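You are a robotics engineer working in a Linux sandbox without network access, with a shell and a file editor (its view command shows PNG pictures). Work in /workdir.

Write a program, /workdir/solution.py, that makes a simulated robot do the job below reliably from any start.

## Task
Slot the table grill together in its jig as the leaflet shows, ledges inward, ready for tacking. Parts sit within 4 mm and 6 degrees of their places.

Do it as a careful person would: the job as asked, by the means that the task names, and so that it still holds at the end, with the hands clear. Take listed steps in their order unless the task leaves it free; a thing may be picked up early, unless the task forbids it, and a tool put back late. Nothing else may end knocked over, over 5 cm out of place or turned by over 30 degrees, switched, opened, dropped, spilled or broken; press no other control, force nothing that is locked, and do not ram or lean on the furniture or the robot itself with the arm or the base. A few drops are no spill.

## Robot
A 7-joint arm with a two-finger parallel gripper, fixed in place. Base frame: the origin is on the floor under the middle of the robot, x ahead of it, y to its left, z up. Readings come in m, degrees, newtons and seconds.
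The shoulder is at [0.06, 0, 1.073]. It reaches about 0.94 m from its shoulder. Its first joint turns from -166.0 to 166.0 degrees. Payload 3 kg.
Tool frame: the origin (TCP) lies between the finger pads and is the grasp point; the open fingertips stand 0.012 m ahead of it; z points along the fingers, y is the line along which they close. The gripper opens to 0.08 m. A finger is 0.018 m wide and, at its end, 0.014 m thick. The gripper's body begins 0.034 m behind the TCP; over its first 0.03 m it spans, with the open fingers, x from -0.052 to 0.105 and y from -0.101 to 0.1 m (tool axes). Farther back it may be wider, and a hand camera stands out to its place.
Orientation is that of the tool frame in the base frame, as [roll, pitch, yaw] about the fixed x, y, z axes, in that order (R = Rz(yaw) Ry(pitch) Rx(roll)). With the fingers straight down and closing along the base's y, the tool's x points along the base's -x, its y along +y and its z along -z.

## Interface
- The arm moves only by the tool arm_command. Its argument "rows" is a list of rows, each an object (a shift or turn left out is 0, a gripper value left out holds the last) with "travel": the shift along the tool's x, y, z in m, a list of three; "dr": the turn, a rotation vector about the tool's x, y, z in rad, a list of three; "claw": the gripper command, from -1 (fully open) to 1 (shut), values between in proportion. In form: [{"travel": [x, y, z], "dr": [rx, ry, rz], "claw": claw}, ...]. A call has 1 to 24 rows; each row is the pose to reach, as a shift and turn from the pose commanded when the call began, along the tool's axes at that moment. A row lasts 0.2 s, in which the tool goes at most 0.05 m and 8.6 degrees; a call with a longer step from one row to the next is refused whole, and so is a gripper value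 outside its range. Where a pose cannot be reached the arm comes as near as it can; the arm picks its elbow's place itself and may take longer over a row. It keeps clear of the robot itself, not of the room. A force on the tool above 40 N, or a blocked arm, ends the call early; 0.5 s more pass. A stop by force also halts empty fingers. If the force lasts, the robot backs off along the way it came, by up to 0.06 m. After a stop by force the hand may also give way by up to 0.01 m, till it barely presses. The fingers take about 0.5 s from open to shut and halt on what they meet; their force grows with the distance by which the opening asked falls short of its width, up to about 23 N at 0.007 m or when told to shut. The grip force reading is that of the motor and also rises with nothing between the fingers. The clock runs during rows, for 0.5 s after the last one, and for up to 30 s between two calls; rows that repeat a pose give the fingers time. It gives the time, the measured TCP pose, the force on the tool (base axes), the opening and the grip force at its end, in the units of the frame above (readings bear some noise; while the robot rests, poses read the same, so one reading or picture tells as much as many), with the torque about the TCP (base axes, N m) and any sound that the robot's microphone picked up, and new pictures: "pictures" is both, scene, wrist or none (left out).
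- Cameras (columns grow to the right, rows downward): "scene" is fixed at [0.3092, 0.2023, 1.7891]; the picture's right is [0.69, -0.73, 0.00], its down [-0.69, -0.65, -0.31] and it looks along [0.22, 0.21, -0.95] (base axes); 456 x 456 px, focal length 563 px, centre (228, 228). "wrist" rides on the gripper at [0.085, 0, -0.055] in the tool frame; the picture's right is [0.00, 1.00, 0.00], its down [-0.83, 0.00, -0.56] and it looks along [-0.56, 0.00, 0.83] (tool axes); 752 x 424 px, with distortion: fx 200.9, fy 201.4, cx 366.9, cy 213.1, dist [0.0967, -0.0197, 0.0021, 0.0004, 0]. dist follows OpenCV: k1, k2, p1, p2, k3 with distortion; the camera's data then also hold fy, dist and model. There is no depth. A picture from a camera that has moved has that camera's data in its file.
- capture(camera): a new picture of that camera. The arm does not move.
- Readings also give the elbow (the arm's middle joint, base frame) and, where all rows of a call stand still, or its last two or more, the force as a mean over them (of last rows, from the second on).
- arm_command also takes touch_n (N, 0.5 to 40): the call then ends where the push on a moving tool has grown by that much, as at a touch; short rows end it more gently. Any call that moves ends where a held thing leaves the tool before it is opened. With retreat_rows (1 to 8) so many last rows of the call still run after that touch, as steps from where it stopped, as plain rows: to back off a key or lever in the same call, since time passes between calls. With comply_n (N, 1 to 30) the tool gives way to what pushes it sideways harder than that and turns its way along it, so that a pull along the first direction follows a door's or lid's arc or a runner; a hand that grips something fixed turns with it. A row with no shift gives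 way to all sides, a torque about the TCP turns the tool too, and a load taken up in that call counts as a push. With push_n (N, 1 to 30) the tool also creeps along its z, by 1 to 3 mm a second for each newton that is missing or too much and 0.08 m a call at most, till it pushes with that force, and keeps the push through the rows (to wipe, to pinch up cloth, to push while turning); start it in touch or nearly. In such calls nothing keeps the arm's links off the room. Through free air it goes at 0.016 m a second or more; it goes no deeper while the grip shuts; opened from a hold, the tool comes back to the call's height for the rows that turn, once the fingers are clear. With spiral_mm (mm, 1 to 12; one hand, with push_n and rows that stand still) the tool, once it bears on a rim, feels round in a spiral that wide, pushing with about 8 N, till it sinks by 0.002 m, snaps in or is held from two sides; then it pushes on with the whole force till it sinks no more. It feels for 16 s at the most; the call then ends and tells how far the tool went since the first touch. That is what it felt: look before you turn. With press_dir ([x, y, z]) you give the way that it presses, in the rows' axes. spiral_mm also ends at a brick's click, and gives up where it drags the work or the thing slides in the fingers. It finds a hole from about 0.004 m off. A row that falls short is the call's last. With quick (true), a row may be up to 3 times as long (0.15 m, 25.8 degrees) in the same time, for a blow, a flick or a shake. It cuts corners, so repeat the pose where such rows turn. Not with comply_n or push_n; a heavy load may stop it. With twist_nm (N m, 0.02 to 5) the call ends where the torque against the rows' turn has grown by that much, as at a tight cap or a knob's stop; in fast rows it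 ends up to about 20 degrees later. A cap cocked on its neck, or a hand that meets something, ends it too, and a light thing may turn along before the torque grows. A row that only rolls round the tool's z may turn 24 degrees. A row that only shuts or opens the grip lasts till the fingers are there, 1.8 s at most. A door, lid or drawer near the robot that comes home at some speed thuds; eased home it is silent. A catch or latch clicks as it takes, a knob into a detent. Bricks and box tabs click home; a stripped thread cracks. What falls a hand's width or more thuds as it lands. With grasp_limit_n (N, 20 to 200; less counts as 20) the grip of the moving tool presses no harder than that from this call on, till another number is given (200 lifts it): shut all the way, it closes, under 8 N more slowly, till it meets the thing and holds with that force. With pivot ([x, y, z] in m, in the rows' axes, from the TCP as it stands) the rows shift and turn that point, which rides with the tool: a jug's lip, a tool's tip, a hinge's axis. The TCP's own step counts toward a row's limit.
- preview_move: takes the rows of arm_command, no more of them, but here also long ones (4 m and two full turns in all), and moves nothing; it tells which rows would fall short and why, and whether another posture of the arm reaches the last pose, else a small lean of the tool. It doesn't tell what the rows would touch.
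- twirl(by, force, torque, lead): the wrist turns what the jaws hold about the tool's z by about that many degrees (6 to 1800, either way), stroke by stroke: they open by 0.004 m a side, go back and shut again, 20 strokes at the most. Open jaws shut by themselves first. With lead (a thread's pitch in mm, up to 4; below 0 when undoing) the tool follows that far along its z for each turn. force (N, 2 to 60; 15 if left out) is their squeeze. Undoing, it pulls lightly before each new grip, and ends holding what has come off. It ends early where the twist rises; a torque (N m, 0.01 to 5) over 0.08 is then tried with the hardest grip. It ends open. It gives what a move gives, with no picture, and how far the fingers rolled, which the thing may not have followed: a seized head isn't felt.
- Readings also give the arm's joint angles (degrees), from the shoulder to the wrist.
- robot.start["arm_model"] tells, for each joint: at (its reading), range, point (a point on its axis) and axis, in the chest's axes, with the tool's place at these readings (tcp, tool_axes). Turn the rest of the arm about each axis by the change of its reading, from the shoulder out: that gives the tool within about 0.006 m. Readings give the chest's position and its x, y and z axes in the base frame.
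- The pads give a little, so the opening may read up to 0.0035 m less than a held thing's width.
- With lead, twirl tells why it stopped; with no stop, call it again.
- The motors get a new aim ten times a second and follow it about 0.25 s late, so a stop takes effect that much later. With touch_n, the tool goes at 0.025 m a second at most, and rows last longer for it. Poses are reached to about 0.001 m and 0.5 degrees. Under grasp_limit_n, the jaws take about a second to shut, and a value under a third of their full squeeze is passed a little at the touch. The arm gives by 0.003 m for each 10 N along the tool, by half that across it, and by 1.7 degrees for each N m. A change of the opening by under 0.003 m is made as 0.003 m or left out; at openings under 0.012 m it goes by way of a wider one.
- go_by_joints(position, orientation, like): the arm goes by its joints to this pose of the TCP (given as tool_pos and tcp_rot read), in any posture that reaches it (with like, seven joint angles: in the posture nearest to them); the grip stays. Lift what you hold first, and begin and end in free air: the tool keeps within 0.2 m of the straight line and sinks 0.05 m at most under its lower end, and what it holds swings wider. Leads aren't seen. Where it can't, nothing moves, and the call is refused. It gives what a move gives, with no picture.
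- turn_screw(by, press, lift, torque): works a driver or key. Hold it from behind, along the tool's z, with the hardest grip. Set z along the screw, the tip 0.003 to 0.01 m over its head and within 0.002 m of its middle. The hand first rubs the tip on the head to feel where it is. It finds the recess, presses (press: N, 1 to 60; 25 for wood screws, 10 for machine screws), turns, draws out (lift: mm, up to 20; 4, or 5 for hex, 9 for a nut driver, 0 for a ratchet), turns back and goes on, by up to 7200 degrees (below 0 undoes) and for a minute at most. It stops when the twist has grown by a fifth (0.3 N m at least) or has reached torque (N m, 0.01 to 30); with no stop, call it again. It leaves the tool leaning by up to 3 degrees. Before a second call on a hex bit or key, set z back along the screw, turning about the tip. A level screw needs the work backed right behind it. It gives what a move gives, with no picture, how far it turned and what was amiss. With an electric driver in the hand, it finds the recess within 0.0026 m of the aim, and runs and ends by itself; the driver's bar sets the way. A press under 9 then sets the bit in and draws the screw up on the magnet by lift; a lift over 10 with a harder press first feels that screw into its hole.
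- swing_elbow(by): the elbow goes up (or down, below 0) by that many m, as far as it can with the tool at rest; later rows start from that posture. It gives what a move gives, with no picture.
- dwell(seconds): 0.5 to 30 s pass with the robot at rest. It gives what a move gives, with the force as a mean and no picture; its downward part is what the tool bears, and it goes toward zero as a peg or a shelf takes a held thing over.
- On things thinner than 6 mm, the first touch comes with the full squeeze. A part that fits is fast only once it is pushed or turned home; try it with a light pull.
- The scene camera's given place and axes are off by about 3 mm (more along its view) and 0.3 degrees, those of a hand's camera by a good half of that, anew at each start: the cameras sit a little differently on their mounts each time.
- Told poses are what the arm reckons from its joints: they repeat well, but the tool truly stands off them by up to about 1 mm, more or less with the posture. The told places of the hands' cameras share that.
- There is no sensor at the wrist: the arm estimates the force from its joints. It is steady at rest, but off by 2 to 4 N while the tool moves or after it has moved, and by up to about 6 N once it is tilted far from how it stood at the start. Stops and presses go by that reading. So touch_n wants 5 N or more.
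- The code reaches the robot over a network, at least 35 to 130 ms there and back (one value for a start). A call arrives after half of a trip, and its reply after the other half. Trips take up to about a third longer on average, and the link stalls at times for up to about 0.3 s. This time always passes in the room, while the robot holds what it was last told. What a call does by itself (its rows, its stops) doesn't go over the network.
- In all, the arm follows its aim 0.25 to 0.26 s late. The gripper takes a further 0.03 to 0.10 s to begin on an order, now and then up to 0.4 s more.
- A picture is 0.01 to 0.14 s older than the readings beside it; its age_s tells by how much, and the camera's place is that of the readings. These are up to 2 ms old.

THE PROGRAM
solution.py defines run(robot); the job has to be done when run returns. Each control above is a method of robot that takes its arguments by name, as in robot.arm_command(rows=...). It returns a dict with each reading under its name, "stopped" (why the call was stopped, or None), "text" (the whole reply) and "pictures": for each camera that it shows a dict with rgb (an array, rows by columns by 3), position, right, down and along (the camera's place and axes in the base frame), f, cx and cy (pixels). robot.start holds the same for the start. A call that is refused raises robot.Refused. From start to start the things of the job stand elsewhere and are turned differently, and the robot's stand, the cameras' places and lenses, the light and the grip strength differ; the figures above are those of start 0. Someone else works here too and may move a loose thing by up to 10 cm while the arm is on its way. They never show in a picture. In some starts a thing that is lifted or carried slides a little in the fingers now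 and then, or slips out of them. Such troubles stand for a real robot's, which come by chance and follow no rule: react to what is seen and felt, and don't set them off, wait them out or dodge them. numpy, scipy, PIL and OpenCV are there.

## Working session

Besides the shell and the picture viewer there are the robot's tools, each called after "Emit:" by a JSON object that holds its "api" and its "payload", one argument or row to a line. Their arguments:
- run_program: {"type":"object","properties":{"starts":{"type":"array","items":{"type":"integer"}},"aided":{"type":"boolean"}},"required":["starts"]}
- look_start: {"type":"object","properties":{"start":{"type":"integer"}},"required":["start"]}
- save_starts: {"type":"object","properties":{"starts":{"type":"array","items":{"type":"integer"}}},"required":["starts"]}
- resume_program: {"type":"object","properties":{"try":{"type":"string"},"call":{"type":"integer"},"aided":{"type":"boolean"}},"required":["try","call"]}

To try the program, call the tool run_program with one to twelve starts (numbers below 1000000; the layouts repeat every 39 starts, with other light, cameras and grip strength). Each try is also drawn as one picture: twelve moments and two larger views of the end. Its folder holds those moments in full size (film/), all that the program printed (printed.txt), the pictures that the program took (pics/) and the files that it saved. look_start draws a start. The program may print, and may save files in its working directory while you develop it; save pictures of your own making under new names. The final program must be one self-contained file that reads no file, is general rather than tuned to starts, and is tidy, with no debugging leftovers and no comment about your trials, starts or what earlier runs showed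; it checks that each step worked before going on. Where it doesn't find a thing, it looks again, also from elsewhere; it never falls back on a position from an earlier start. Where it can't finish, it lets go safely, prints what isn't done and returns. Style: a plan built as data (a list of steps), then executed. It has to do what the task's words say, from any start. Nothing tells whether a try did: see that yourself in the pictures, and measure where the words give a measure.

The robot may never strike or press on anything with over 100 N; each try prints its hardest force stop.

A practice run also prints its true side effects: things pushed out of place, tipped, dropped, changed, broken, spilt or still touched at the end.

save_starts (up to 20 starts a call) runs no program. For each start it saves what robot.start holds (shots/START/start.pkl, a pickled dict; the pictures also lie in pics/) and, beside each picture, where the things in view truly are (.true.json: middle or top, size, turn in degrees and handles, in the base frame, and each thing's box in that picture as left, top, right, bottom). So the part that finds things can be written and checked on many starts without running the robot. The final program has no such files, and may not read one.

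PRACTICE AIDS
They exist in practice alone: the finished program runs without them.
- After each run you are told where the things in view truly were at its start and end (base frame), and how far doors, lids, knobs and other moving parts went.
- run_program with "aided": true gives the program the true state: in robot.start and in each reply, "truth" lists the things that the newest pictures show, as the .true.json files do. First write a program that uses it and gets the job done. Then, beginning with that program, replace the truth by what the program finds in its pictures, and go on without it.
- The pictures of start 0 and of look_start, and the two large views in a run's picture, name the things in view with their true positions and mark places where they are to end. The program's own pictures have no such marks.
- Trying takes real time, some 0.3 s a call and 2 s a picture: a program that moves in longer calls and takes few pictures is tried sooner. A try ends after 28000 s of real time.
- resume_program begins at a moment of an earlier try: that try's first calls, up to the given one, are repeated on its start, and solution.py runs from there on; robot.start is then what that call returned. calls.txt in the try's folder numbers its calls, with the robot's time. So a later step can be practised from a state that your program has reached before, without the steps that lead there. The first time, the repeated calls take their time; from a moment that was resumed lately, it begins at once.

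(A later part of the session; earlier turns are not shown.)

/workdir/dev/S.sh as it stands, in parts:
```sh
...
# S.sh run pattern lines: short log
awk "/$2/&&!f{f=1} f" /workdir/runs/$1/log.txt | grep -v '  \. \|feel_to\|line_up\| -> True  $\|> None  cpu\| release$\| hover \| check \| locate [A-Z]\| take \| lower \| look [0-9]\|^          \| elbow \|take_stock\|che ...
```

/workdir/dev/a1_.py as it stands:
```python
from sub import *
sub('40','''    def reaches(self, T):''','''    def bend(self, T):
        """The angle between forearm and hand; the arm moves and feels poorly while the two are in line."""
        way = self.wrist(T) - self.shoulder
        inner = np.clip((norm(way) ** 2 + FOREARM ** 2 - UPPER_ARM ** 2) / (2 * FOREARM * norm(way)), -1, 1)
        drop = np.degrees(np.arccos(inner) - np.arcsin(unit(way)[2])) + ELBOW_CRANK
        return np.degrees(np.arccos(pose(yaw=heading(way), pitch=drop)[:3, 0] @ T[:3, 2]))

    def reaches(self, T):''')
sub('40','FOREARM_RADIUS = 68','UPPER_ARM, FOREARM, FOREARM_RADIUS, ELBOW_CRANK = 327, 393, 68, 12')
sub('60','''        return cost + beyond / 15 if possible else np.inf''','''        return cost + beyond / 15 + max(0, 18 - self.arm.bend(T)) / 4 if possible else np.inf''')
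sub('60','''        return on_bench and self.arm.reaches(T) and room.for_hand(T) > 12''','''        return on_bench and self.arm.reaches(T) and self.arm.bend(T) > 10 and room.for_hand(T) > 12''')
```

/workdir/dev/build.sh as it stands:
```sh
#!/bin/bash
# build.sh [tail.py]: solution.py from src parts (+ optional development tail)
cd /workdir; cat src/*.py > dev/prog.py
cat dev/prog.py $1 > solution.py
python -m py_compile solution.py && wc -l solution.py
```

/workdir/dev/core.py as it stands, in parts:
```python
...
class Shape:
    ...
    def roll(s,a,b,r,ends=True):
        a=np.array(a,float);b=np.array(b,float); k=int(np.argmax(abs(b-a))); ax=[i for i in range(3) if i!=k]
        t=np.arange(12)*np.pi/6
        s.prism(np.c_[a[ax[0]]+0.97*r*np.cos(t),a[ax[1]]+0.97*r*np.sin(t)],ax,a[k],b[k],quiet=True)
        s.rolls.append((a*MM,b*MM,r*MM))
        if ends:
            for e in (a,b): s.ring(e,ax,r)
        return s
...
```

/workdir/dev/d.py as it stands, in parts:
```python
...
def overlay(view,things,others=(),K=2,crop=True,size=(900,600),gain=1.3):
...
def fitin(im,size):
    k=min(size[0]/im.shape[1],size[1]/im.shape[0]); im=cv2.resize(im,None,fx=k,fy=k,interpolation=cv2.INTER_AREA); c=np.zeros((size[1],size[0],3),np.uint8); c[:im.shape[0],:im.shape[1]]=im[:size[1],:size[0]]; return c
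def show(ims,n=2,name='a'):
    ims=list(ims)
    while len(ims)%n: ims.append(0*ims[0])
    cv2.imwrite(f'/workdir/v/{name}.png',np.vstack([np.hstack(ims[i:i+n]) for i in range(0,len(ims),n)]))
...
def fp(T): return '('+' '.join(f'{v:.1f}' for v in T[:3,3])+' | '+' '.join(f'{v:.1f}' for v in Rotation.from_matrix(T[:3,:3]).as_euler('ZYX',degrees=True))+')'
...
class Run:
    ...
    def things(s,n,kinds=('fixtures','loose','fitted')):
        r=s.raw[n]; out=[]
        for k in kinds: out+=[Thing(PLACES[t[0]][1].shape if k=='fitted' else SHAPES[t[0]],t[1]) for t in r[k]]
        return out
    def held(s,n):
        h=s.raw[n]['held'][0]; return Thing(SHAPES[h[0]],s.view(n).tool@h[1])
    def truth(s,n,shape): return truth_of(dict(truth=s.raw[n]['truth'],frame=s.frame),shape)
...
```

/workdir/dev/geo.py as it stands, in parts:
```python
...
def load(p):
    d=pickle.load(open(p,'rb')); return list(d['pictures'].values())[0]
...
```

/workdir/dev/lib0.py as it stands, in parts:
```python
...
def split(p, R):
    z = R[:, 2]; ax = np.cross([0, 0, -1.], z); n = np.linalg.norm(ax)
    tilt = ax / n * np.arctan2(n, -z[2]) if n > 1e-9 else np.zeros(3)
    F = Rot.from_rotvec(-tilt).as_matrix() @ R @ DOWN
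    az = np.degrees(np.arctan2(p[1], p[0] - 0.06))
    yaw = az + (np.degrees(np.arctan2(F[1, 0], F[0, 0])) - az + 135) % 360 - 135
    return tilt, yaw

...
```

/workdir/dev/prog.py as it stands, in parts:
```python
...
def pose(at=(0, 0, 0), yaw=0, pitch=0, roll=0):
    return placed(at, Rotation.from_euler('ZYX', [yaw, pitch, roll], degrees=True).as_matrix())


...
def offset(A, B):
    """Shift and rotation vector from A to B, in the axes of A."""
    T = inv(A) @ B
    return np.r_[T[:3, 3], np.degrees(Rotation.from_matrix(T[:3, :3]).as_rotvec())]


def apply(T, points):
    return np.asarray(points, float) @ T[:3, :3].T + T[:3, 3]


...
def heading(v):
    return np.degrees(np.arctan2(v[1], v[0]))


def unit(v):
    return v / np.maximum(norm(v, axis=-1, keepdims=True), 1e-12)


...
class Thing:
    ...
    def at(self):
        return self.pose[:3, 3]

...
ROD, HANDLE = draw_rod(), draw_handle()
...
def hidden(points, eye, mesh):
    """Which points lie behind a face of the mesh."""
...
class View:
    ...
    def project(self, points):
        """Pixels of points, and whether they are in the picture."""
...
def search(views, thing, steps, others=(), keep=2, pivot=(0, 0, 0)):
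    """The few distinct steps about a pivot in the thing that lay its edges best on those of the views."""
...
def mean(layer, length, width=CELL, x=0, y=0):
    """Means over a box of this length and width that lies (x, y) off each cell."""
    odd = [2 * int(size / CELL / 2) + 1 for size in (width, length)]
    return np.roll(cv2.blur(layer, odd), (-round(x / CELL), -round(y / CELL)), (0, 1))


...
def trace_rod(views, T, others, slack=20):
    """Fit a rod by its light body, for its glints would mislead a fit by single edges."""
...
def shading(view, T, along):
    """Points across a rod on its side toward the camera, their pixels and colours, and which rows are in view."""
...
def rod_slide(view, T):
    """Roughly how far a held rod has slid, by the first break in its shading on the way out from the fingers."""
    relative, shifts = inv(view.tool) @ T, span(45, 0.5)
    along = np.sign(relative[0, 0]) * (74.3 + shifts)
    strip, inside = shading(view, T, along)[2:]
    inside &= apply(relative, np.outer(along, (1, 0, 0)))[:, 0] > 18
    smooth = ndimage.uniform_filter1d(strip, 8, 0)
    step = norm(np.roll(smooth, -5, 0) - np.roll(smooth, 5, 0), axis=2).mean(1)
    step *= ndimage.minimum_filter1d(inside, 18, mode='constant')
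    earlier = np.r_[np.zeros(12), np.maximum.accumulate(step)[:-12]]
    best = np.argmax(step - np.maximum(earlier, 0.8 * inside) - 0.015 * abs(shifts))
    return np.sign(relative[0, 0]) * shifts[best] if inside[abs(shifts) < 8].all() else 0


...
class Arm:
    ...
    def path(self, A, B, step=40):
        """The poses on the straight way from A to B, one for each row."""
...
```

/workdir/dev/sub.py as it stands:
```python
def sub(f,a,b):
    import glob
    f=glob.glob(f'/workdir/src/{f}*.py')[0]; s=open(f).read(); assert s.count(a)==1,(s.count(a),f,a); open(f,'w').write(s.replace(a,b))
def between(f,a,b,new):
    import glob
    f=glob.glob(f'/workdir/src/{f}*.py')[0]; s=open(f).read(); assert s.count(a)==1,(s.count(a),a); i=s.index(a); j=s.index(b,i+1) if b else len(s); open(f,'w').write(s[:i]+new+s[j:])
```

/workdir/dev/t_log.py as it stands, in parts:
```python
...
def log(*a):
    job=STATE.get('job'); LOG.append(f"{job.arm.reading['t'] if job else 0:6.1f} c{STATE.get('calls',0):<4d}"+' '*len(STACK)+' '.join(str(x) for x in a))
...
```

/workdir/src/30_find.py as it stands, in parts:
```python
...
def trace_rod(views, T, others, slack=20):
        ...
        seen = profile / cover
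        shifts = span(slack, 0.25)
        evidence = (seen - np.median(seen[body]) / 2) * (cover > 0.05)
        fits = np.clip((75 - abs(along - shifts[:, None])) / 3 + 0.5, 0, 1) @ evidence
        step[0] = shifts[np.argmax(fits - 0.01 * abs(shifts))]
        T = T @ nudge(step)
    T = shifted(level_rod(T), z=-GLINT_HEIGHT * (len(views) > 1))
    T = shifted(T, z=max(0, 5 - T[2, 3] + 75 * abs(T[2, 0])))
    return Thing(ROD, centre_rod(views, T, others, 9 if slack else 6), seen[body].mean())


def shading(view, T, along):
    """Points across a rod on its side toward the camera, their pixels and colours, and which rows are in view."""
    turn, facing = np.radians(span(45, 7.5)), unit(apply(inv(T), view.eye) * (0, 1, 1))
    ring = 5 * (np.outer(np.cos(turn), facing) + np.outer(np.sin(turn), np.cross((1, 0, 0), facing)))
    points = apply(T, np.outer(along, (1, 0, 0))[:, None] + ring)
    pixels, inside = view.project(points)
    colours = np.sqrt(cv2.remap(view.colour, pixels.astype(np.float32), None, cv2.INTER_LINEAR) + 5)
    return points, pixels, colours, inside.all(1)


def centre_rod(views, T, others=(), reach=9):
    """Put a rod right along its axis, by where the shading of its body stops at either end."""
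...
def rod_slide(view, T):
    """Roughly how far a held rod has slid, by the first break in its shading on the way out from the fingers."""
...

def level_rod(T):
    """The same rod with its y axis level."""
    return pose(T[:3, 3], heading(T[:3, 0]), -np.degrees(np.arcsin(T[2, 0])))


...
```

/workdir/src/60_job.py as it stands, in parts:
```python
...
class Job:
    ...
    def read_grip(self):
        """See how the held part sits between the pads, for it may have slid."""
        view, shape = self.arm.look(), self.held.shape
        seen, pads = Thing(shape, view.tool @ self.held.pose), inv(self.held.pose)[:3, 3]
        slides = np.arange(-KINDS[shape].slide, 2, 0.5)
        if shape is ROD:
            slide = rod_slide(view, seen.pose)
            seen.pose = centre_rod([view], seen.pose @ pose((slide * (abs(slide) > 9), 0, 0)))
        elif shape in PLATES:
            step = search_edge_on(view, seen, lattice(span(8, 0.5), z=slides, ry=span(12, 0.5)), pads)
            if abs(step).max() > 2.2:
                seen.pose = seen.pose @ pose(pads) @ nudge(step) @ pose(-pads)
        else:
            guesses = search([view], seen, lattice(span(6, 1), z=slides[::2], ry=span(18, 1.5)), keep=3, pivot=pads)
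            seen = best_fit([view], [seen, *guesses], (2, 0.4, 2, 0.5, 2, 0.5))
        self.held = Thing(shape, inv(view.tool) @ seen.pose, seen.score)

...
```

View /workdir/v/a.png

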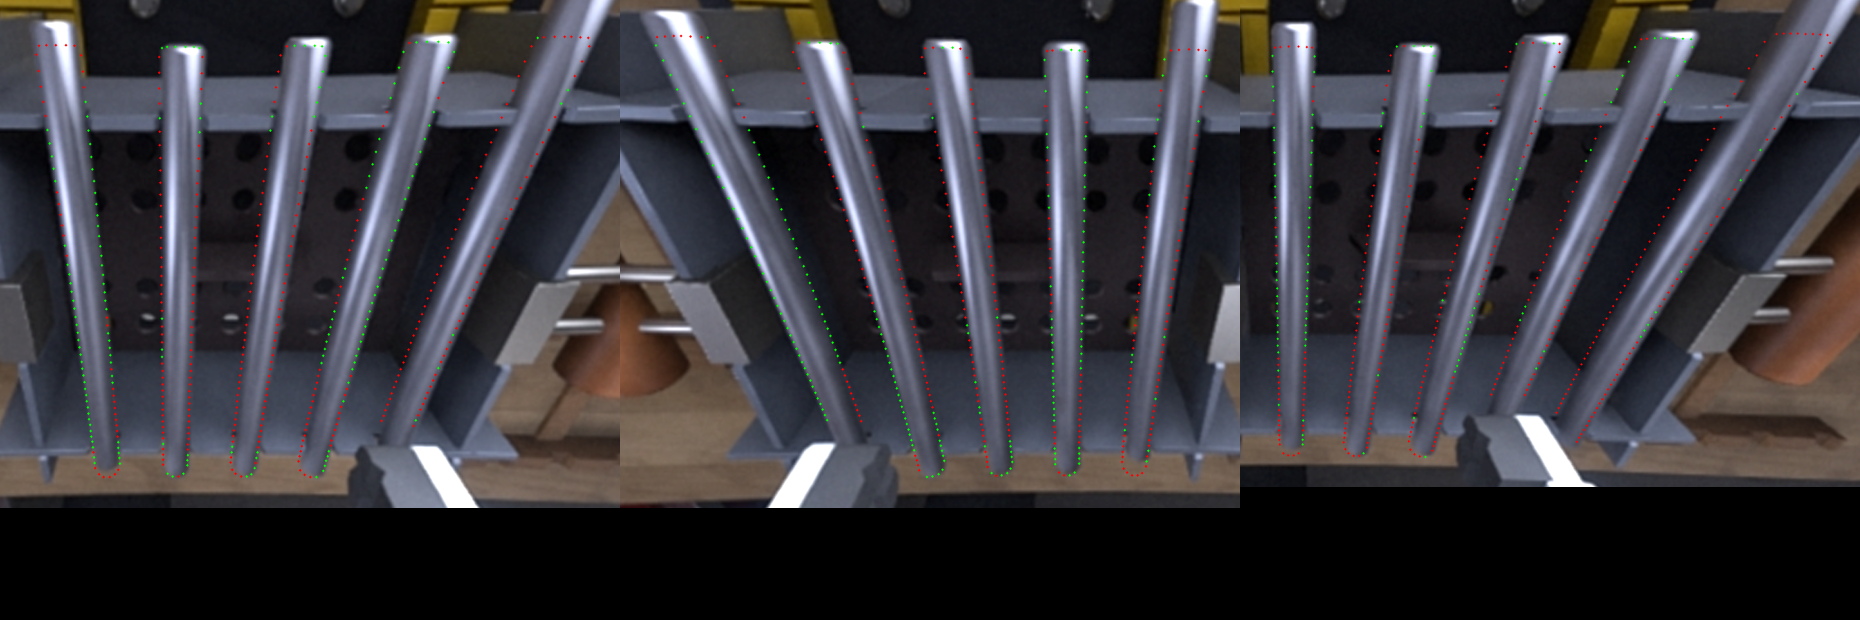

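```bash
cd /workdir/dev; nproc; free -g | head -2; cat > ends_data.py <<'EOF'
from d import *
import multiprocessing as mp
ALONG=np.arange(40,104,0.25)
def one(name):
    try: r=Run(name)
    except Exception: return []
    out=[]; n=0; groups=[]
    while n<len(r.raw):
        st=r.raw[n]['stack']
        if 'check_grill' in st and 'check' not in st: groups.append(('grill',[n,n+1])); n+=2
        elif 'check' in st: groups.append(('check',[n])); n+=1
        elif st and st[-1]=='locate': groups.append(('locate',[n,n+1])); n+=2
        elif st and st[-1]=='read_grip' and r.raw[n]['held'][0][0]=='ROD': groups.append(('grip',[n])); n+=1
        else: n+=1
    seen=Counter()
    for kind,ns in groups:
        if ns[-1]>=len(r.raw) or not r.raw[ns[0]].get('truth'): continue
        tr=[t for t in r.raw[ns[0]]['truth'] if t['name']=='grill rod']
        if not tr: continue
        views=None; things=r.things(ns[0])
        for T in r.truth(ns[0],ROD):
            tool=inv(r.frame)@r.raw[ns[0]]['frame']@r.raw[ns[0]]['tool']; at=T[:3,3]
            ongrill=abs(at[2]-109.5)<2 and abs(at[0])<15 and abs(at[1])<60
            if kind=='grill' and not ongrill: continue
            if kind=='check' and not (ongrill and abs(at[1]-tool[1,3])<27 and abs(tool[0,3])<45): continue
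            if kind=='locate' and not any(t.shape is ROD and norm(t.at-at)<9 and abs(t.pose[2,0])<0.15 and norm((t.at-tool[:3,3])[:2])<110 for t in things): continue
            if kind=='grip' and norm(at-tool[:3,3])>60: continue
            key=(kind,tuple(np.round(at/3)),round(heading(tool[:3,0])/30)); seen[key]+=1
            if seen[key]>1: continue
            views=views or r.views(ns); others=[t for t in things if t.shape in (ROD,HANDLE) and norm(t.at-at)>9]
            if kind=='grip':
                P=r.held(ns[0]).pose; others=[]
            else:
                g=T if kind!='locate' else min((t for t in things if t.shape is ROD),key=lambda t:norm(t.at-at)).pose
                t=trace_rod(views,g,others,0)
                if t.score<0.5: continue
                P=t.pose
            P=P@pose(((at-P[:3,3])@P[:3,0],0,0)); ends=[]
            for view,end in itertools.product(views,(1,-1)):
                points,pixels,strip,inside=shading(view,P,end*ALONG)
                sight=unit(apply(inv(P),view.eye)-(75*end,0,0))
                hid=np.any([hidden(points[:,6],view.eye,t.mesh) for t in (view.fingers,*others)],0)
                ends.append(dict(end=end,strip=np.float32(strip),inside=inside,sight=sight,hid=hid,pix=np.float32(pixels)))
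            out.append(dict(run=name,kind=kind,ns=ns,P=P,ends=ends))
    return out
if __name__=='__main__':
    names=[os.path.basename(p) for p in sorted(glob.glob('/workdir/runs/0[12]*')) if int(os.path.basename(p)[:3])>=13 and os.path.exists(p+'/views.pkl')]
    print(len(names))
    with mp.Pool(3) as p: D=sum(p.map(one,names,1),[])
    pickle.dump(D,open('ends.pkl','wb')); print(Counter(d['kind'] for d in D))
EOF
OMP_NUM_THREADS=1 timeout 570 python ends_data.py 2>&1 | tail -5
```

```text
2
               total        used        free      shared  buff/cache   available
Mem:               3           0           3           0           0           3
83
Counter({'grip': 652, 'locate': 514, 'check': 230, 'grill': 227})
```

```bash
cd /workdir/dev; cat > ends_eval.py <<'EOF'
import pickle,numpy as np,itertools
from numpy.linalg import norm
from scipy import ndimage
from collections import defaultdict
D=pickle.load(open('ends.pkl','rb')); ALONG=np.arange(40,104,0.25)
def span(h,s): return np.arange(-h,h+1e-9,s)
def window(e,off,lo,hi):
    """the guess lies off along +x: samples at along in the guess's frame"""
    i=int(round((lo+e['end']*off-40)*4)); n=int(round((hi-lo)*4))
    if i<0 or i+n>len(ALONG): raise ValueError((i,n))
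    s=slice(i,i+n); return e['strip'][s],e['inside'][s],e['hid'][s],e['pix'][s]
def old(d,off,reach=9):
    along,shifts=np.arange(62-reach,82+reach,.25),span(reach,.25); total=-1e-3*abs(shifts)
    for e in d['ends']:
        strip,inside,hid,pix=window(e,off,62-reach,82+reach); end=e['end']
        if abs(e['sight'][0])>.75 or not inside[along<79].all() or hid[::8].any(): continue
        differs=norm(strip-strip[along<72-reach].mean(0),axis=2).mean(1); contrast=differs[along>76].mean()
        on=np.clip(1-differs/(.45*contrast),-1,.5)*inside
        w=(norm(pix[-1,6]-pix[0,6])/np.ptp(along))**2*min(contrast/2.5,1)
        total+=w*np.interp(74.3+end*shifts,along,np.cumsum(on))
    return shifts[np.argmax(total)]
def report(f,offs=(0,3,-3,6,-6,8,-8),name='',worst=0,**k):
    E=defaultdict(list); W=[]
    for i,d in enumerate(D):
        for off in offs:
            e=f(d,off,**k)+off; E[d['kind']].append(e)
            if abs(e)>2.6: W.append((i,off,e))
    print(name,k,' | '.join(f"{k} med{np.median(np.abs(v)):.2f} >2:{np.mean(np.abs(v)>2.01)*100:.1f} >3:{np.mean(np.abs(v)>3.01)*100:.1f} >5:{np.mean(np.abs(v)>5)*100:.1f}" for k,v in sorted(E.items())))
    return W
def new(d,off,reach=12,full=0.8,power=1,most=.85,pen=1.0,hp=0.9,end_at=74.7,prior=2e-3):
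    along,shifts=np.arange(66-reach,80+reach,.25),span(reach,.25); total=-prior*abs(shifts)
    for e in d['ends']:
        strip,inside,hid,pix=window(e,off,66-reach,80+reach); end=e['end']
        scale=norm(pix[-1,6]-pix[0,6])/np.ptp(along); h=int(np.clip(round(4*hp/scale),2,12))
        if abs(e['sight'][0])>most: continue
        seen=ndimage.minimum_filter1d(inside&~hid,2*h+5,mode='nearest')
        smooth=ndimage.gaussian_filter1d(strip,h/2,axis=0,mode='nearest')
        pad=np.pad(smooth,((3*h,3*h),(0,0),(0,0)),'edge'); n=len(along)
        g=lambda k:pad[(3+k)*h:(3+k)*h+n]
        step=norm(g(1)-g(-1),axis=2).mean(1)*seen
        f=step/(step+full)
        earlier=np.r_[np.full(2*h,f[0]),np.maximum.accumulate(f)[:-2*h]]
        total+=min(scale,2)**power*np.interp(end_at+end*shifts,along,np.where(seen,f-pen*earlier,np.minimum(0,0.25-pen*earlier)))
    return shifts[np.argmax(total)]
if __name__=='__main__':
    report(old,name='old'); report(new,name='new')
EOF
time python ends_eval.py
```

```text
old {} check med0.50 >2:1.5 >3:0.9 >5:0.4 | grill med0.75 >2:10.1 >3:9.1 >5:6.3 | grip med1.00 >2:33.4 >3:24.3 >5:21.6 | locate med0.50 >2:5.4 >3:3.7 >5:2.6
new {} check med0.50 >2:0.0 >3:0.0 >5:0.0 | grill med0.50 >2:0.1 >3:0.1 >5:0.1 | grip med0.75 >2:13.7 >3:10.6 >5:8.2 | locate med0.50 >2:2.3 >3:0.7 >5:0.3
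real	0m18.234s
user	0m14.217s
sys	0m0.407s
```

```bash
cd /workdir/dev; cat > b_.py <<'EOF'
from ends_eval import *
import cv2
for k in (dict(full=.5),dict(full=1.3),dict(pen=1.4),dict(pen=.7),dict(power=2),dict(most=.75),dict(most=1),dict(hp=1.3),dict(end_at=74.4),dict(end_at=75),dict(prior=1e-2)): report(new,(0,4,-4,8,-8),**k)
W=report(new,(0,5,-5)); bad=sorted({i for i,o,e in W if D[i]['kind']=='grip'}); print(len(bad))
ims=[]
for i in bad[::max(1,len(bad)//30)][:30]:
    d=D[i]; im=np.hstack([np.clip((e['strip']**2-5).transpose(1,0,2)[...,::-1]*1.2*np.where(e['inside']&~e['hid'],1,.3)[None,:,None],0,255) for e in d['ends']]).astype(np.uint8)
    im=cv2.resize(im,None,fx=1.5,fy=3); im[:8,[210,594]]=(0,255,0)
    cv2.putText(im,f"{d['run']} {d['ns'][0]} {new(d,0):.1f} {d['ends'][0]['sight'][0]:.2f} {d['ends'][1]['sight'][0]:.2f}",(0,30),0,.45,(0,255,255)); ims.append(np.pad(im,((0,4),(0,8),(0,0))))
while len(ims)%2: ims.append(0*ims[0])
cv2.imwrite('/workdir/v/a.png',np.vstack([np.hstack(ims[i:i+2]) for i in range(0,len(ims),2)]))
EOF
python b_.py
```

```text
 {'full': 0.5} check med0.50 >2:0.0 >3:0.0 >5:0.0 | grill med0.50 >2:0.1 >3:0.1 >5:0.1 | grip med0.75 >2:14.0 >3:11.6 >5:8.1 | locate med0.75 >2:2.8 >3:0.6 >5:0.3
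 {'full': 1.3} check med0.50 >2:0.0 >3:0.0 >5:0.0 | grill med0.50 >2:0.0 >3:0.0 >5:0.0 | grip med0.75 >2:14.0 >3:11.5 >5:6.9 | locate med0.50 >2:1.9 >3:0.5 >5:0.2
 {'pen': 1.4} check med0.50 >2:0.0 >3:0.0 >5:0.0 | grill med0.50 >2:0.4 >3:0.4 >5:0.4 | grip med0.75 >2:13.8 >3:11.3 >5:7.2 | locate med0.75 >2:2.8 >3:0.7 >5:0.3
 {'pen': 0.7} check med0.50 >2:0.0 >3:0.0 >5:0.0 | grill med0.50 >2:0.0 >3:0.0 >5:0.0 | grip med0.75 >2:14.5 >3:12.0 >5:8.0 | locate med0.50 >2:1.8 >3:0.5 >5:0.2
 {'power': 2} check med0.50 >2:0.0 >3:0.0 >5:0.0 | grill med0.50 >2:0.3 >3:0.3 >5:0.3 | grip med0.75 >2:13.5 >3:11.7 >5:7.6 | locate med0.75 >2:2.8 >3:0.7 >5:0.3
 {'most': 0.75} check med0.50 >2:0.0 >3:0.0 >5:0.0 | grill med0.50 >2:0.3 >3:0.3 >5:0.3 | grip med0.75 >2:14.1 >3:12.5 >5:7.9 | locate med0.50 >2:2.4 >3:0.8 >5:0.4
 {'most': 1} check med0.50 >2:0.0 >3:0.0 >5:0.0 | grill med0.50 >2:0.1 >3:0.1 >5:0.1 | grip med0.75 >2:8.8 >3:5.5 >5:2.7 | locate med0.50 >2:2.3 >3:0.7 >5:0.2
 {'hp': 1.3} check med0.50 >2:0.0 >3:0.0 >5:0.0 | grill med0.50 >2:0.0 >3:0.0 >5:0.0 | grip med0.75 >2:13.6 >3:11.6 >5:7.5 | locate med0.50 >2:2.3 >3:0.5 >5:0.3
 {'end_at': 74.4} check med0.25 >2:0.0 >3:0.0 >5:0.0 | grill med0.50 >2:0.0 >3:0.0 >5:0.0 | grip med0.50 >2:14.4 >3:11.6 >5:7.4 | locate med0.50 >2:1.1 >3:0.5 >5:0.3
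 {'end_at': 75} check med0.75 >2:0.0 >3:0.0 >5:0.0 | grill med0.50 >2:0.2 >3:0.2 >5:0.2 | grip med0.75 >2:13.8 >3:11.5 >5:7.5 | locate med0.75 >2:4.3 >3:0.6 >5:0.2
 {'prior': 0.01} check med0.50 >2:0.0 >3:0.0 >5:0.0 | grill med0.50 >2:0.1 >3:0.1 >5:0.1 | grip med0.75 >2:13.1 >3:11.3 >5:6.5 | locate med0.50 >2:2.3 >3:0.7 >5:0.2
 {} check med0.50 >2:0.0 >3:0.0 >5:0.0 | grill med0.50 >2:0.1 >3:0.1 >5:0.1 | grip med0.75 >2:12.9 >3:11.1 >5:5.3 | locate med0.50 >2:2.3 >3:0.6 >5:0.2
88
```

View /workdir/v/a.png

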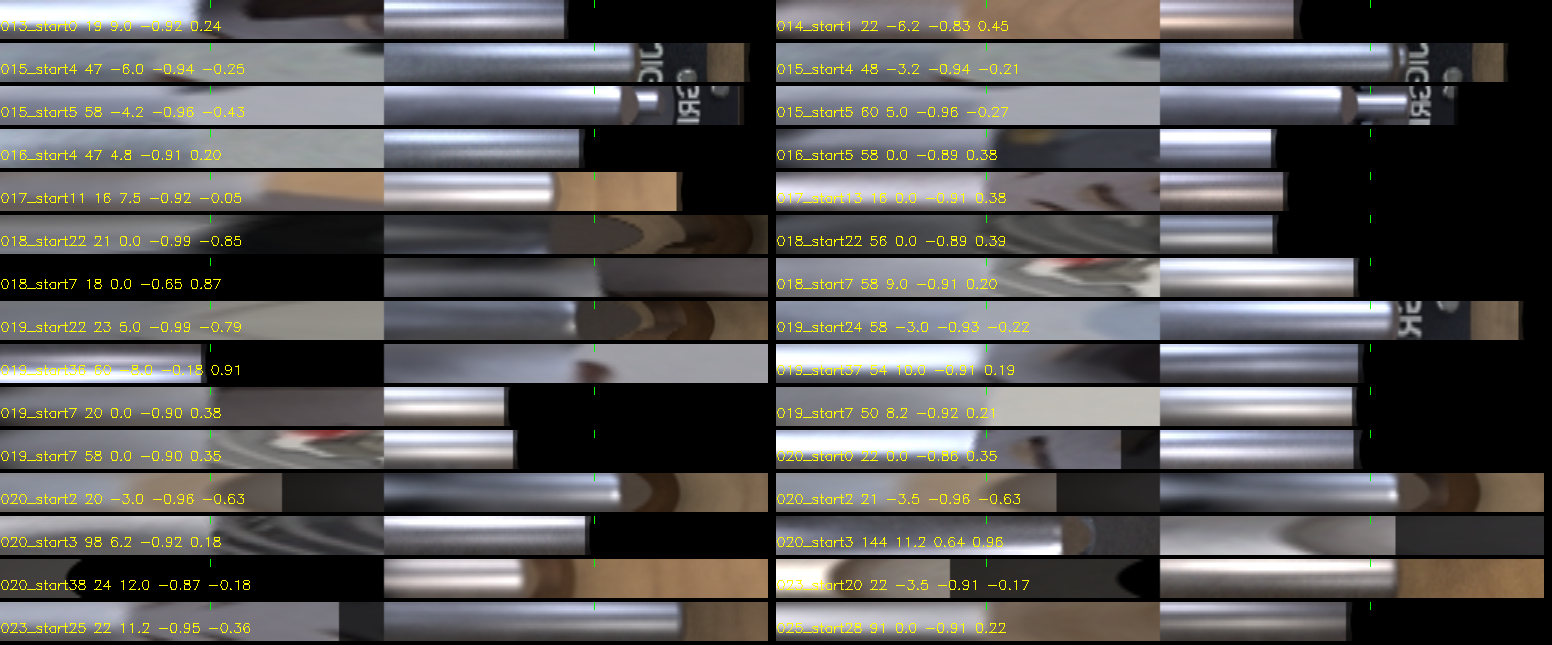

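```bash
cd /workdir/dev; sed -e 's/np.arange(40,104,0.25)/np.arange(-20,170,0.25)/; s/ends.pkl/ends_wide.pkl/; s/        if ns\[-1\]>=len/        if kind!="grip" or ns[-1]>=len/; s/>=13 and/>=18 and/; s/mp.Pool(3)/mp.Pool(2)/' ends_data.py > a1_.py; OMP_NUM_THREADS=1 python a1_.py 2>&1 | tail -1; cat > b_.py <<'EOF'
import ends_eval as E
from ends_eval import *
E.D=pickle.load(open('ends_wide.pkl','rb'))
def window(e,off,lo,hi):
    i=int(round((lo+e['end']*off+20)*4)); n=int(round((hi-lo)*4)); s=slice(i,i+n); assert i>=0 and i+n<=760
    return e['strip'][s],e['inside'][s],e['hid'][s],e['pix'][s]
def new(d,off,reach=45,full=1.3,power=1,pen=1.0,hp=0.9,end_at=74.4,prior=3e-3,base=0.,uns=.2,hmax=12):
    along,shifts=np.arange(66-reach,80+reach,.25),span(reach,.25); total=-prior*abs(shifts)
    for e in d['ends']:
        strip,inside,hid,pix=window(e,off,66-reach,80+reach); end=e['end']; n=len(along); m=int(4*(reach+8))
        scale=norm(pix[m+4,6]-pix[m,6]); h=int(np.clip(round(4*hp/max(scale,.01)),2,hmax))
        seen=ndimage.minimum_filter1d(inside&~hid,2*h+5,mode='nearest')
        smooth=ndimage.gaussian_filter1d(strip,h/2,axis=0,mode='nearest')
        pad=np.pad(smooth,((3*h,3*h),(0,0),(0,0)),'edge')
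        g=lambda k:pad[(3+k)*h:(3+k)*h+n]
        step=norm(g(1)-g(-1),axis=2).mean(1)*seen
        f=step/(step+full)
        earlier=np.r_[np.full(2*h,f[0]),np.maximum.accumulate(f)[:-2*h]]
        total+=min(scale,2)**power*np.interp(end_at+end*shifts,along,np.where(seen,f-pen*earlier-base,np.minimum(0,uns-pen*earlier)))
    return shifts[np.argmax(total)]
def old(d,off):
    e=max(d['ends'],key=lambda e:e['sight'][0]); shifts=span(45,.5)
    strip,inside,hid,pix=(a[::2] for a in window(e,off,29.25,119.75)); inside=inside&~hid
    smooth=ndimage.uniform_filter1d(strip,8,0); step=norm(np.roll(smooth,-5,0)-np.roll(smooth,5,0),axis=2).mean(1)*ndimage.minimum_filter1d(inside,18,mode='constant')
    earlier=np.r_[np.zeros(12),np.maximum.accumulate(step)[:-12]]; best=np.argmax(step-np.maximum(earlier,.8*inside)-.015*abs(shifts))
    return e['end']*shifts[best] if inside[abs(shifts)<8].all() else 0
for offs in ((0,1,-1),(15,-15,30,-30)):
    report(old,offs,'old')
    for k in ({},dict(pen=.7),dict(pen=.5),dict(base=.15),dict(prior=.008),dict(power=2),dict(power=.5),dict(full=2.5),dict(reach=12) if offs[0]==0 else dict(uns=0)): report(new,offs,**k)
EOF
python b_.py
```

```text
Counter({'grip': 516})
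old {} grip med1.00 >2:15.6 >3:8.8 >5:5.5
 {} grip med0.50 >2:8.9 >3:5.2 >5:3.4
 {'pen': 0.7} grip med0.50 >2:9.8 >3:5.4 >5:3.9
 {'pen': 0.5} grip med0.50 >2:10.2 >3:5.7 >5:4.1
 {'base': 0.15} grip med0.50 >2:8.7 >3:5.0 >5:3.2
 {'prior': 0.008} grip med0.50 >2:8.6 >3:4.7 >5:2.9
 {'power': 2} grip med0.50 >2:9.0 >3:5.4 >5:3.7
 {'power': 0.5} grip med0.50 >2:8.9 >3:5.1 >5:3.5
 {'full': 2.5} grip med0.50 >2:9.4 >3:5.0 >5:3.5
 {'reach': 12} grip med0.50 >2:8.3 >3:4.3 >5:2.6
old {} grip med4.50 >2:56.8 >3:51.9 >5:49.2
 {} grip med0.50 >2:10.0 >3:5.7 >5:3.9
 {'pen': 0.7} grip med0.50 >2:10.3 >3:5.7 >5:4.2
 {'pen': 0.5} grip med0.50 >2:11.5 >3:6.8 >5:5.2
 {'base': 0.15} grip med0.50 >2:10.0 >3:5.7 >5:3.9
 {'prior': 0.008} grip med0.50 >2:10.1 >3:5.8 >5:4.1
 {'power': 2} grip med0.50 >2:10.2 >3:6.0 >5:4.2
 {'power': 0.5} grip med0.50 >2:10.0 >3:5.7 >5:3.9
 {'full': 2.5} grip med0.50 >2:10.2 >3:5.6 >5:4.0
 {'uns': 0} grip med0.50 >2:11.9 >3:7.8 >5:6.0
```

```bash
cd /workdir/dev; cat > a_.py <<'EOF'
from sub import *
between('30','def shading(view, T, along):','def level_rod(T):','''def centre_rod(views, T, others, reach):
    """Put a rod right along its axis, by the first sharp break in its shading toward either end."""
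    along, shifts, turn = np.arange(66 - reach, 80 + reach, 0.25), span(reach, 0.25), np.radians(span(45, 7.5))
    total = -0.005 * abs(shifts)
    for view, end in itertools.product(views, (1, -1)):
        facing = unit(apply(inv(T), view.eye) * (0, 1, 1))
        ring = 5 * (np.outer(np.cos(turn), facing) + np.outer(np.sin(turn), np.cross((1, 0, 0), facing)))
        points = apply(T, np.outer(end * along, (1, 0, 0))[:, None] + ring)
        pixels, inside = view.project(points)
        seen = inside.all(1) & ~np.any([hidden(points[:, 6], view.eye, thing.mesh) for thing in (view.fingers, *others)], 0)
        scale = max(norm(np.diff(view.project(apply(T, np.outer((74 * end, 75 * end), (1, 0, 0))))[0], axis=0)), 0.01)
        half = int(np.clip(round(3.6 / scale), 2, 12))
        seen = ndimage.minimum_filter1d(seen, 2 * half + 5)
        strip = np.sqrt(cv2.remap(view.colour, pixels.astype(np.float32), None, cv2.INTER_LINEAR) + 5)
        strip = np.pad(ndimage.gaussian_filter1d(strip, half / 2, 0), ((half, half), (0, 0), (0, 0)), 'edge')
        step = norm(strip[2 * half:] - strip[:-2 * half], axis=2).mean(1) * seen
        step /= step + 1.3
        earlier = np.r_[np.full(2 * half, step[0]), np.maximum.accumulate(step)[:-2 * half]]
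        evidence = np.where(seen, step - earlier - 0.15, np.minimum(0.2 - earlier, 0))
        total += min(scale, 2) * np.interp(74.4 + end * shifts, along, evidence)
    return T @ pose((shifts[np.argmax(total)], 0, 0))


''')
sub('30',"centre_rod(views, T, others, 9 if slack else 6)","centre_rod(views, T, others, 16)")
sub('60',"""            slide = rod_slide(view, seen.pose)
            seen.pose = centre_rod([view], seen.pose @ pose((slide * (abs(slide) > 9), 0, 0)))
""","""            seen.pose = centre_rod([view], seen.pose, (), 45)
""")
EOF
python a_.py; grep -n "def level_rod" ../src/30_find.py; ./build.sh; cat > b_.py <<'EOF'
from d import *
D=pickle.load(open('ends.pkl','rb')); rng=np.random.default_rng(0)
from collections import defaultdict
E=defaultdict(list); byrun=defaultdict(list)
for d in D:
    if d['run']>='025': byrun[d['run']].append((d['kind'],d['ns'],d['P']))
del D
for name,L in byrun.items():
    r=Run(name)
    for kind,ns,P in L:
        views=r.views(ns); others=[] if kind=='grip' else [t for t in r.things(ns[0]) if t.shape in (ROD,HANDLE) and norm(t.at-P[:3,3])>9]
        for off in (0,rng.uniform(-12,12)):
            T=centre_rod(views,P@pose((off,0,0)),others,45 if kind=='grip' else 16); e=offset(P,T)[0]; E[kind].append(e)
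            if abs(e)>2.6: print(name,kind,ns,round(off),round(e,1))
for k,v in E.items(): print(k,len(v),np.median(np.abs(v)).round(2),np.mean(np.abs(v)>2).round(3),np.mean(np.abs(v)>3).round(3))
EOF
python b_.py
```

```text
152:def level_rod(T):
2235 solution.py
025_start37 grip [97] 0 -3.0
025_start37 grip [97] -10 -2.9
026_start32 grip [53] 1 -2.8
026_start32 grip [57] 0 -3.0
026_start32 grip [57] -2 -3.0
026_start40 grip [25] -6 -33.8
026_start41 grip [21] 0 5.5
026_start41 grip [21] 3 5.4
026_start49 grip [71] 0 -5.8
026_start49 grip [71] 1 -5.8
026_start49 grip [71] 0 -6.0
026_start49 grip [71] 8 39.9
026_start49 grip [103] 0 -3.5
026_start49 grip [103] 9 -3.2
026_start54 grip [79] 0 -3.2
026_start54 grip [79] 1 -3.2
026_start55 grip [62] -8 -48.6
026_start55 grip [62] -5 -47.1
026_start77 grip [24] 0 13.0
026_start77 grip [24] 8 12.9
027_start56 grip [95] 0 -2.8
027_start56 grip [95] 3 -2.8
027_start57 locate [113, 114] 0 -16.0
027_start57 grip [115] 0 -3.0
027_start57 grip [115] 5 -3.0
027_start60 locate [101, 102] 7 22.8
027_start65 grip [80] 0 -12.2
027_start65 grip [80] 6 -12.1
028_start60 locate [73, 74] 0 15.2
028_start60 locate [73, 74] 5 15.2
028_start60 grip [147] 0 -5.0
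028_start60 grip [147] -10 -5.2
locate 472 0.5 0.017 0.008
grip 586 0.57 0.073 0.032
check 238 0.28 0.0 0.0
grill 322 0.47 0.0 0.0
```

```bash
cd /workdir/dev; cat > b_.py <<'EOF'
from d import *
D=pickle.load(open('ends.pkl','rb')); ims=[]
want=[('026_start40',25),('026_start41',21),('026_start49',71),('026_start55',62),('026_start77',24),('027_start65',80)]
L=[(d['run'],d['ns'][0],d['P']) for d in D if (d['run'],d['ns'][0]) in want]; del D
for name,n,P in L:
    r=Run(name); v=r.view(n); h=r.held(n)
    if norm(h.at-P[:3,3])>30: continue
    im=overlay(v,[Thing(ROD,P)],K=2,crop=False,size=(1504,848))[:,450:1050]; cv2.putText(im,f'{name} {n}',(5,20),0,.7,(0,255,255)); ims.append(fitin(im,(310,440)))
    print(name,n,fp(inv(v.tool)@h.pose),offset(h.pose,P)[0].round(1),offset(h.pose,centre_rod([v],h.pose,(),45))[0])
show(ims,6)
EOF
python b_.py
```

```text
026_start40 25 (35.6 0.0 14.1 | 180.0 10.1 180.0) -0.5 -3.0
026_start41 21 (-41.9 0.0 9.5 | -180.0 -0.0 -180.0) -6.0 -6.5
026_start41 21 (-41.9 0.0 9.5 | -180.0 -0.0 -180.0) -12.0 -6.5
026_start49 71 (24.6 0.0 2.6 | 0.0 -0.1 180.0) 0.1 -5.75
026_start49 71 (24.6 0.0 2.6 | 0.0 -0.1 180.0) 0.2 -5.75
026_start55 62 (22.9 0.0 7.6 | 180.0 0.1 180.0) 0.8 -0.75
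026_start55 62 (22.9 0.0 7.6 | 180.0 0.1 180.0) -0.5 -0.75
026_start77 24 (-44.7 0.0 -4.8 | 180.0 20.0 180.0) -12.8 0.2499999999999858
026_start77 24 (-44.7 0.0 -4.8 | 180.0 20.0 180.0) 0.4 0.2499999999999858
027_start65 80 (37.5 0.0 24.2 | 180.0 20.0 180.0) 12.8 0.7499999999999858
```

View /workdir/v/a.png

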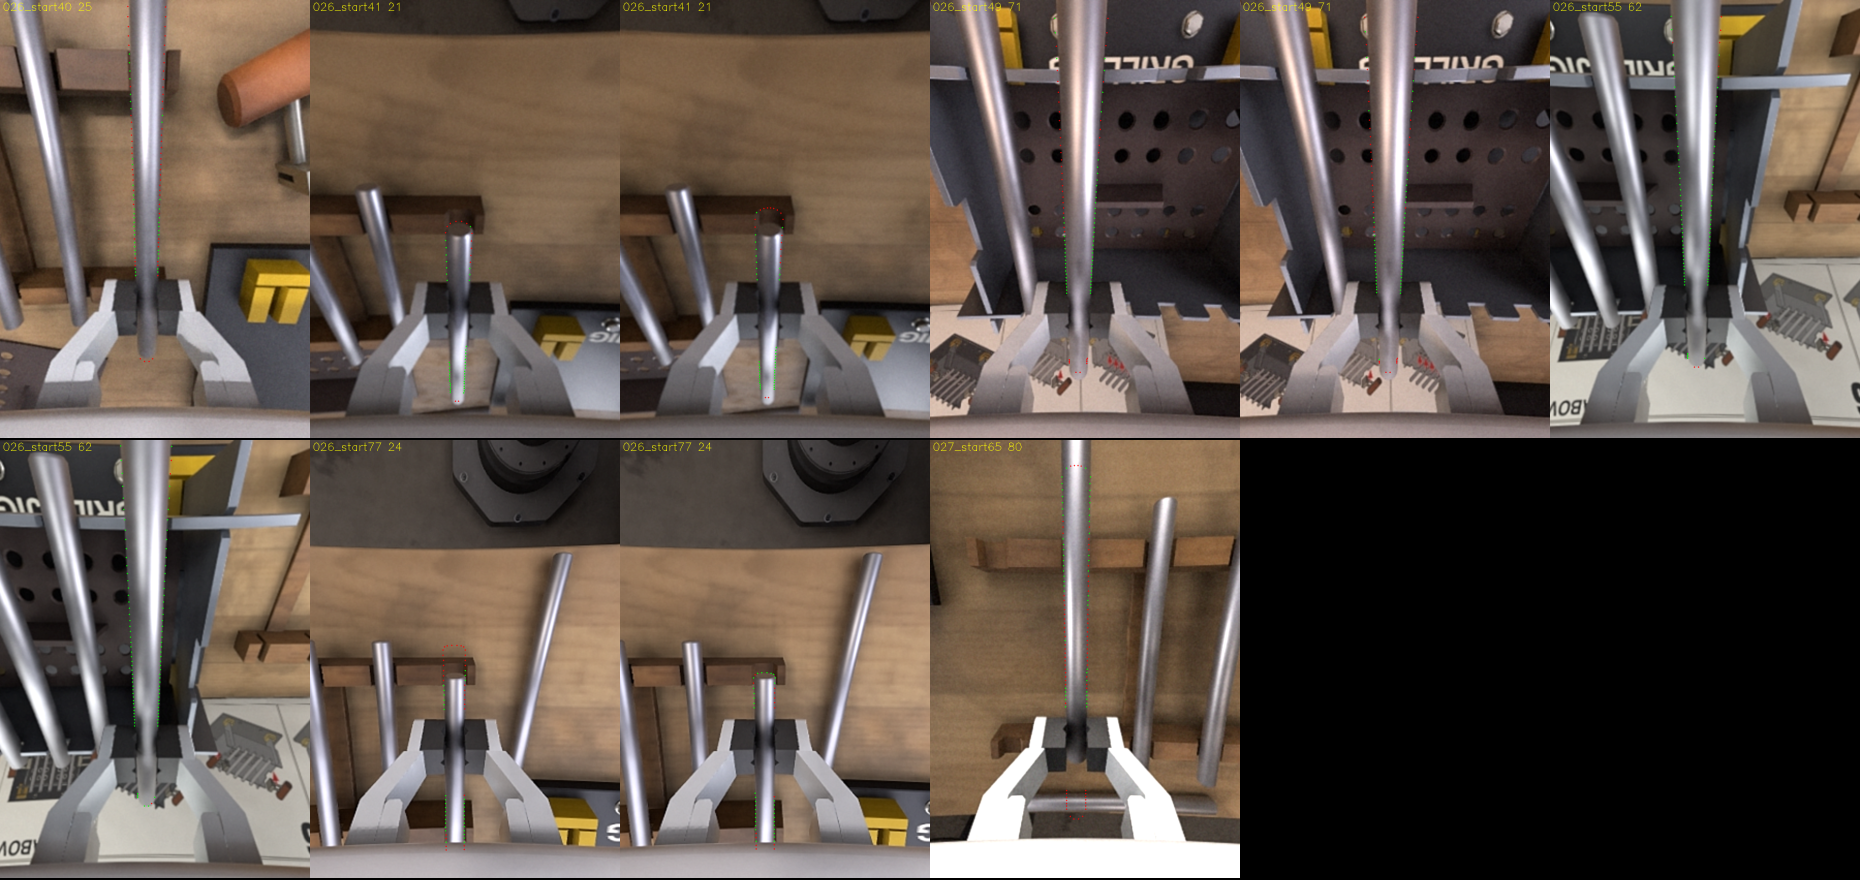

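```bash
cd /workdir/dev; cat > a_.py <<'EOF'
from sub import *
sub('30',"""        total += min(scale, 2) * np.interp(74.4""","""        if abs(unit(apply(inv(T), view.eye) - (75 * end, 0, 0))[0]) > 0.85:
            evidence = ndimage.maximum_filter1d(evidence, 57)
        total += min(scale, 2) * np.interp(74.4""")
EOF
python a_.py; ./build.sh; cat > b_.py <<'EOF'
from d import *
r=Run('028_start60'); 
for ns in ([73,74],):
    pass
import re
for l in open(r.dir+'/log.txt'):
    if re.search('take_stock|strays|pick ROD|locate ROD',l) and float(l.split()[0])<1640: print(re.sub(' +',' ',l).strip()[:140].replace(', v',','))
ims=[]
for n in (73,74,143,144):
    v=r.view(n); ims.append(overlay(v,[Thing(ROD,pose((-84,-40,71.5),-3,-67))],K=2,crop=False,size=(752,424)))
show(ims)
EOF
python b_.py | grep -v "10, -90"
```

```text
2237 solution.py
945.7 c39 strays ROD [-61. -15.1] [ROD(-93.7 -38.2 67.6 | 6.1 -71.6 0.0)s0.64, ROD(-93.4 -37.4 67.0 | 1.8 -69.8 -0.0)s0.64, ROD(-93.9 -38.1 
945.7 c39 take_stock [v3,4,5,6,7,8,9,10,11,12,13,14,15,16,17,18] -> None
1041.3 c76 strays ROD [-61. -15.1] [ROD(-92.7 -37.6 66.9 | 0.3 -69.6 0.0)s0.65, ROD(-94.8 -38.1 67.3 | 6.1 -70.8 0.0)s0.62, ROD(-94.6 -37.5 
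1041.3 c76 take_stock [v21,22,23,24,25,26,27,28,29,30,31,32,33,34,35,36] -> None
1136.0 c113 strays ROD [-61. -15.1] [ROD(-94.8 -38.3 67.4 | 6.5 -71.1 -0.0)s0.64, ROD(-95.0 -37.6 67.4 | 6.5 -71.0 0.0)s0.62, ROD(-94.4 -38.
1136.0 c113 take_stock [v39,40,41,42,43,44,45,46,47,48,49,50,51,52,53,54] -> None
1232.4 c152 strays ROD [-61. -15.1] [ROD(-94.5 -38.1 67.4 | 4.7 -70.9 -0.0)s0.73, ROD(-94.6 -38.0 67.4 | 5.5 -70.9 -0.0)s0.67, ROD(-93.8 -38
1232.4 c152 take_stock [v57,58,59,60,61,62,63,64,65,66,67,68,69,70,71,72] -> None
1232.4 c152 locate ROD(-84.7 -39.3 72.1 | -4.2 -66.5 0.0)s0.60
1257.8 c156 strays ROD [-84.7 -39.4] [ROD(-155.2 -142.4 6.1 | -91.3 -0.9 0.0)s0.08, ROD(-156.5 -142.7 5.1 | -92.1 0.1 -0.0)s0.08, ROD(-154.5
1313.2 c185 strays ROD [-84.7 -39.3] [ROD(-85.0 -39.0 71.9 | -4.4 -66.5 0.0)s0.68, ROD(-83.8 -39.2 74.0 | -7.2 -65.2 0.0)s0.60, ROD(-81.9 -3
1313.2 c185 take_stock [v77,78,79,80,81,82,83,84,85,86,87,88] -> None
1313.2 c185 locate ROD(-85.0 -39.0 71.9 | -4.4 -66.5 0.0)s0.68
1336.8 c189 strays ROD [-85.1 -39.1] [ROD(-147.8 -131.2 20.2 | -84.0 -12.2 0.0)s0.09, ROD(-153.6 -143.5 11.5 | 86.2 -4.5 0.0)s0.08, ROD(-154
1393.7 c219 strays ROD [-85. -39.] [ROD(-85.5 -38.8 72.6 | -0.4 -68.2 0.0)s0.67, ROD(-85.8 -38.6 73.5 | 1.3 -68.9 -0.0)s0.66, ROD(-83.3 -39.
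1393.7 c219 take_stock [v93,94,95,96,97,98,99,100,101,102,103,104] -> None
1393.7 c219 locate ROD(-85.5 -38.8 72.6 | -0.4 -68.2 0.0)s0.67
1422.9 c224 strays ROD [-85.5 -38.9] [ROD(-45.4 -21.8 46.8 | 11.5 -30.5 -0.0)s0.40, ROD(-59.9 -27.0 46.3 | 7.7 -38.7 0.0)s0.39, ROD(-72.0 -3
1422.9 c224 pick ROD(-87.2 -38.2 76.2 | -5.6 -69.5 -0.0)s0.67 G(18.9 -0.0 8.2 | 180.0 -40.0 0.0) o22 w9.2 a0 c12.0
1440.2 c228 locate ROD(-87.2 -38.2 76.2 | -5.6 -69.5 -0.0)s0.67
1448.7 c234 strays ROD [-87.2 -38.3] [ROD(-154.6 -74.6 7.3 | -91.7 -1.8 0.0)s0.10, ROD(-155.9 -54.2 6.8 | -86.3 1.2 0.0)s0.09, ROD(-45.0 -13
1506.9 c264 strays ROD [-87.2 -38.2] [ROD(-85.3 -39.1 70.9 | -7.2 -65.3 0.0)s0.62, ROD(-49.7 -38.1 90.3 | -0.8 -34.4 -0.0)s0.21, ROD(-45.0 -
1506.9 c264 take_stock [v111,112,113,114,115,116,117,118,119,120,121,122] -> None
1506.9 c264 locate ROD(-85.3 -39.1 70.9 | -7.2 -65.3 0.0)s0.62
1531.2 c268 strays ROD [-85.3 -39.2] [ROD(-48.4 -144.9 53.0 | -81.1 -36.0 -0.0)s0.02, ROD(-44.1 -135.4 69.8 | -81.4 -35.6 -0.0)s0.02, ROD(-3
1588.8 c298 strays ROD [-85.3 -39.1] [ROD(-85.5 -39.1 72.2 | 0.9 -68.5 0.0)s0.65, ROD(-85.3 -39.3 72.4 | 0.7 -68.4 -0.0)s0.62, ROD(-85.2 -39
1588.8 c298 take_stock [v127,128,129,130,131,132,133,134,135,136,137,138] -> None
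1588.8 c298 locate ROD(-85.5 -39.1 72.2 | 0.9 -68.5 0.0)s0.65
1618.6 c303 pick ROD(-89.0 -37.4 72.1 | -6.0 -70.4 0.0)s0.65 G(75.1 0.0 10.8 | 0.0 40.0 0.0) o22 w9.2 a0 c17.1
1638.1 c309 locate ROD(-89.0 -37.4 72.1 | -6.0 -70.4 0.0)s0.65
```

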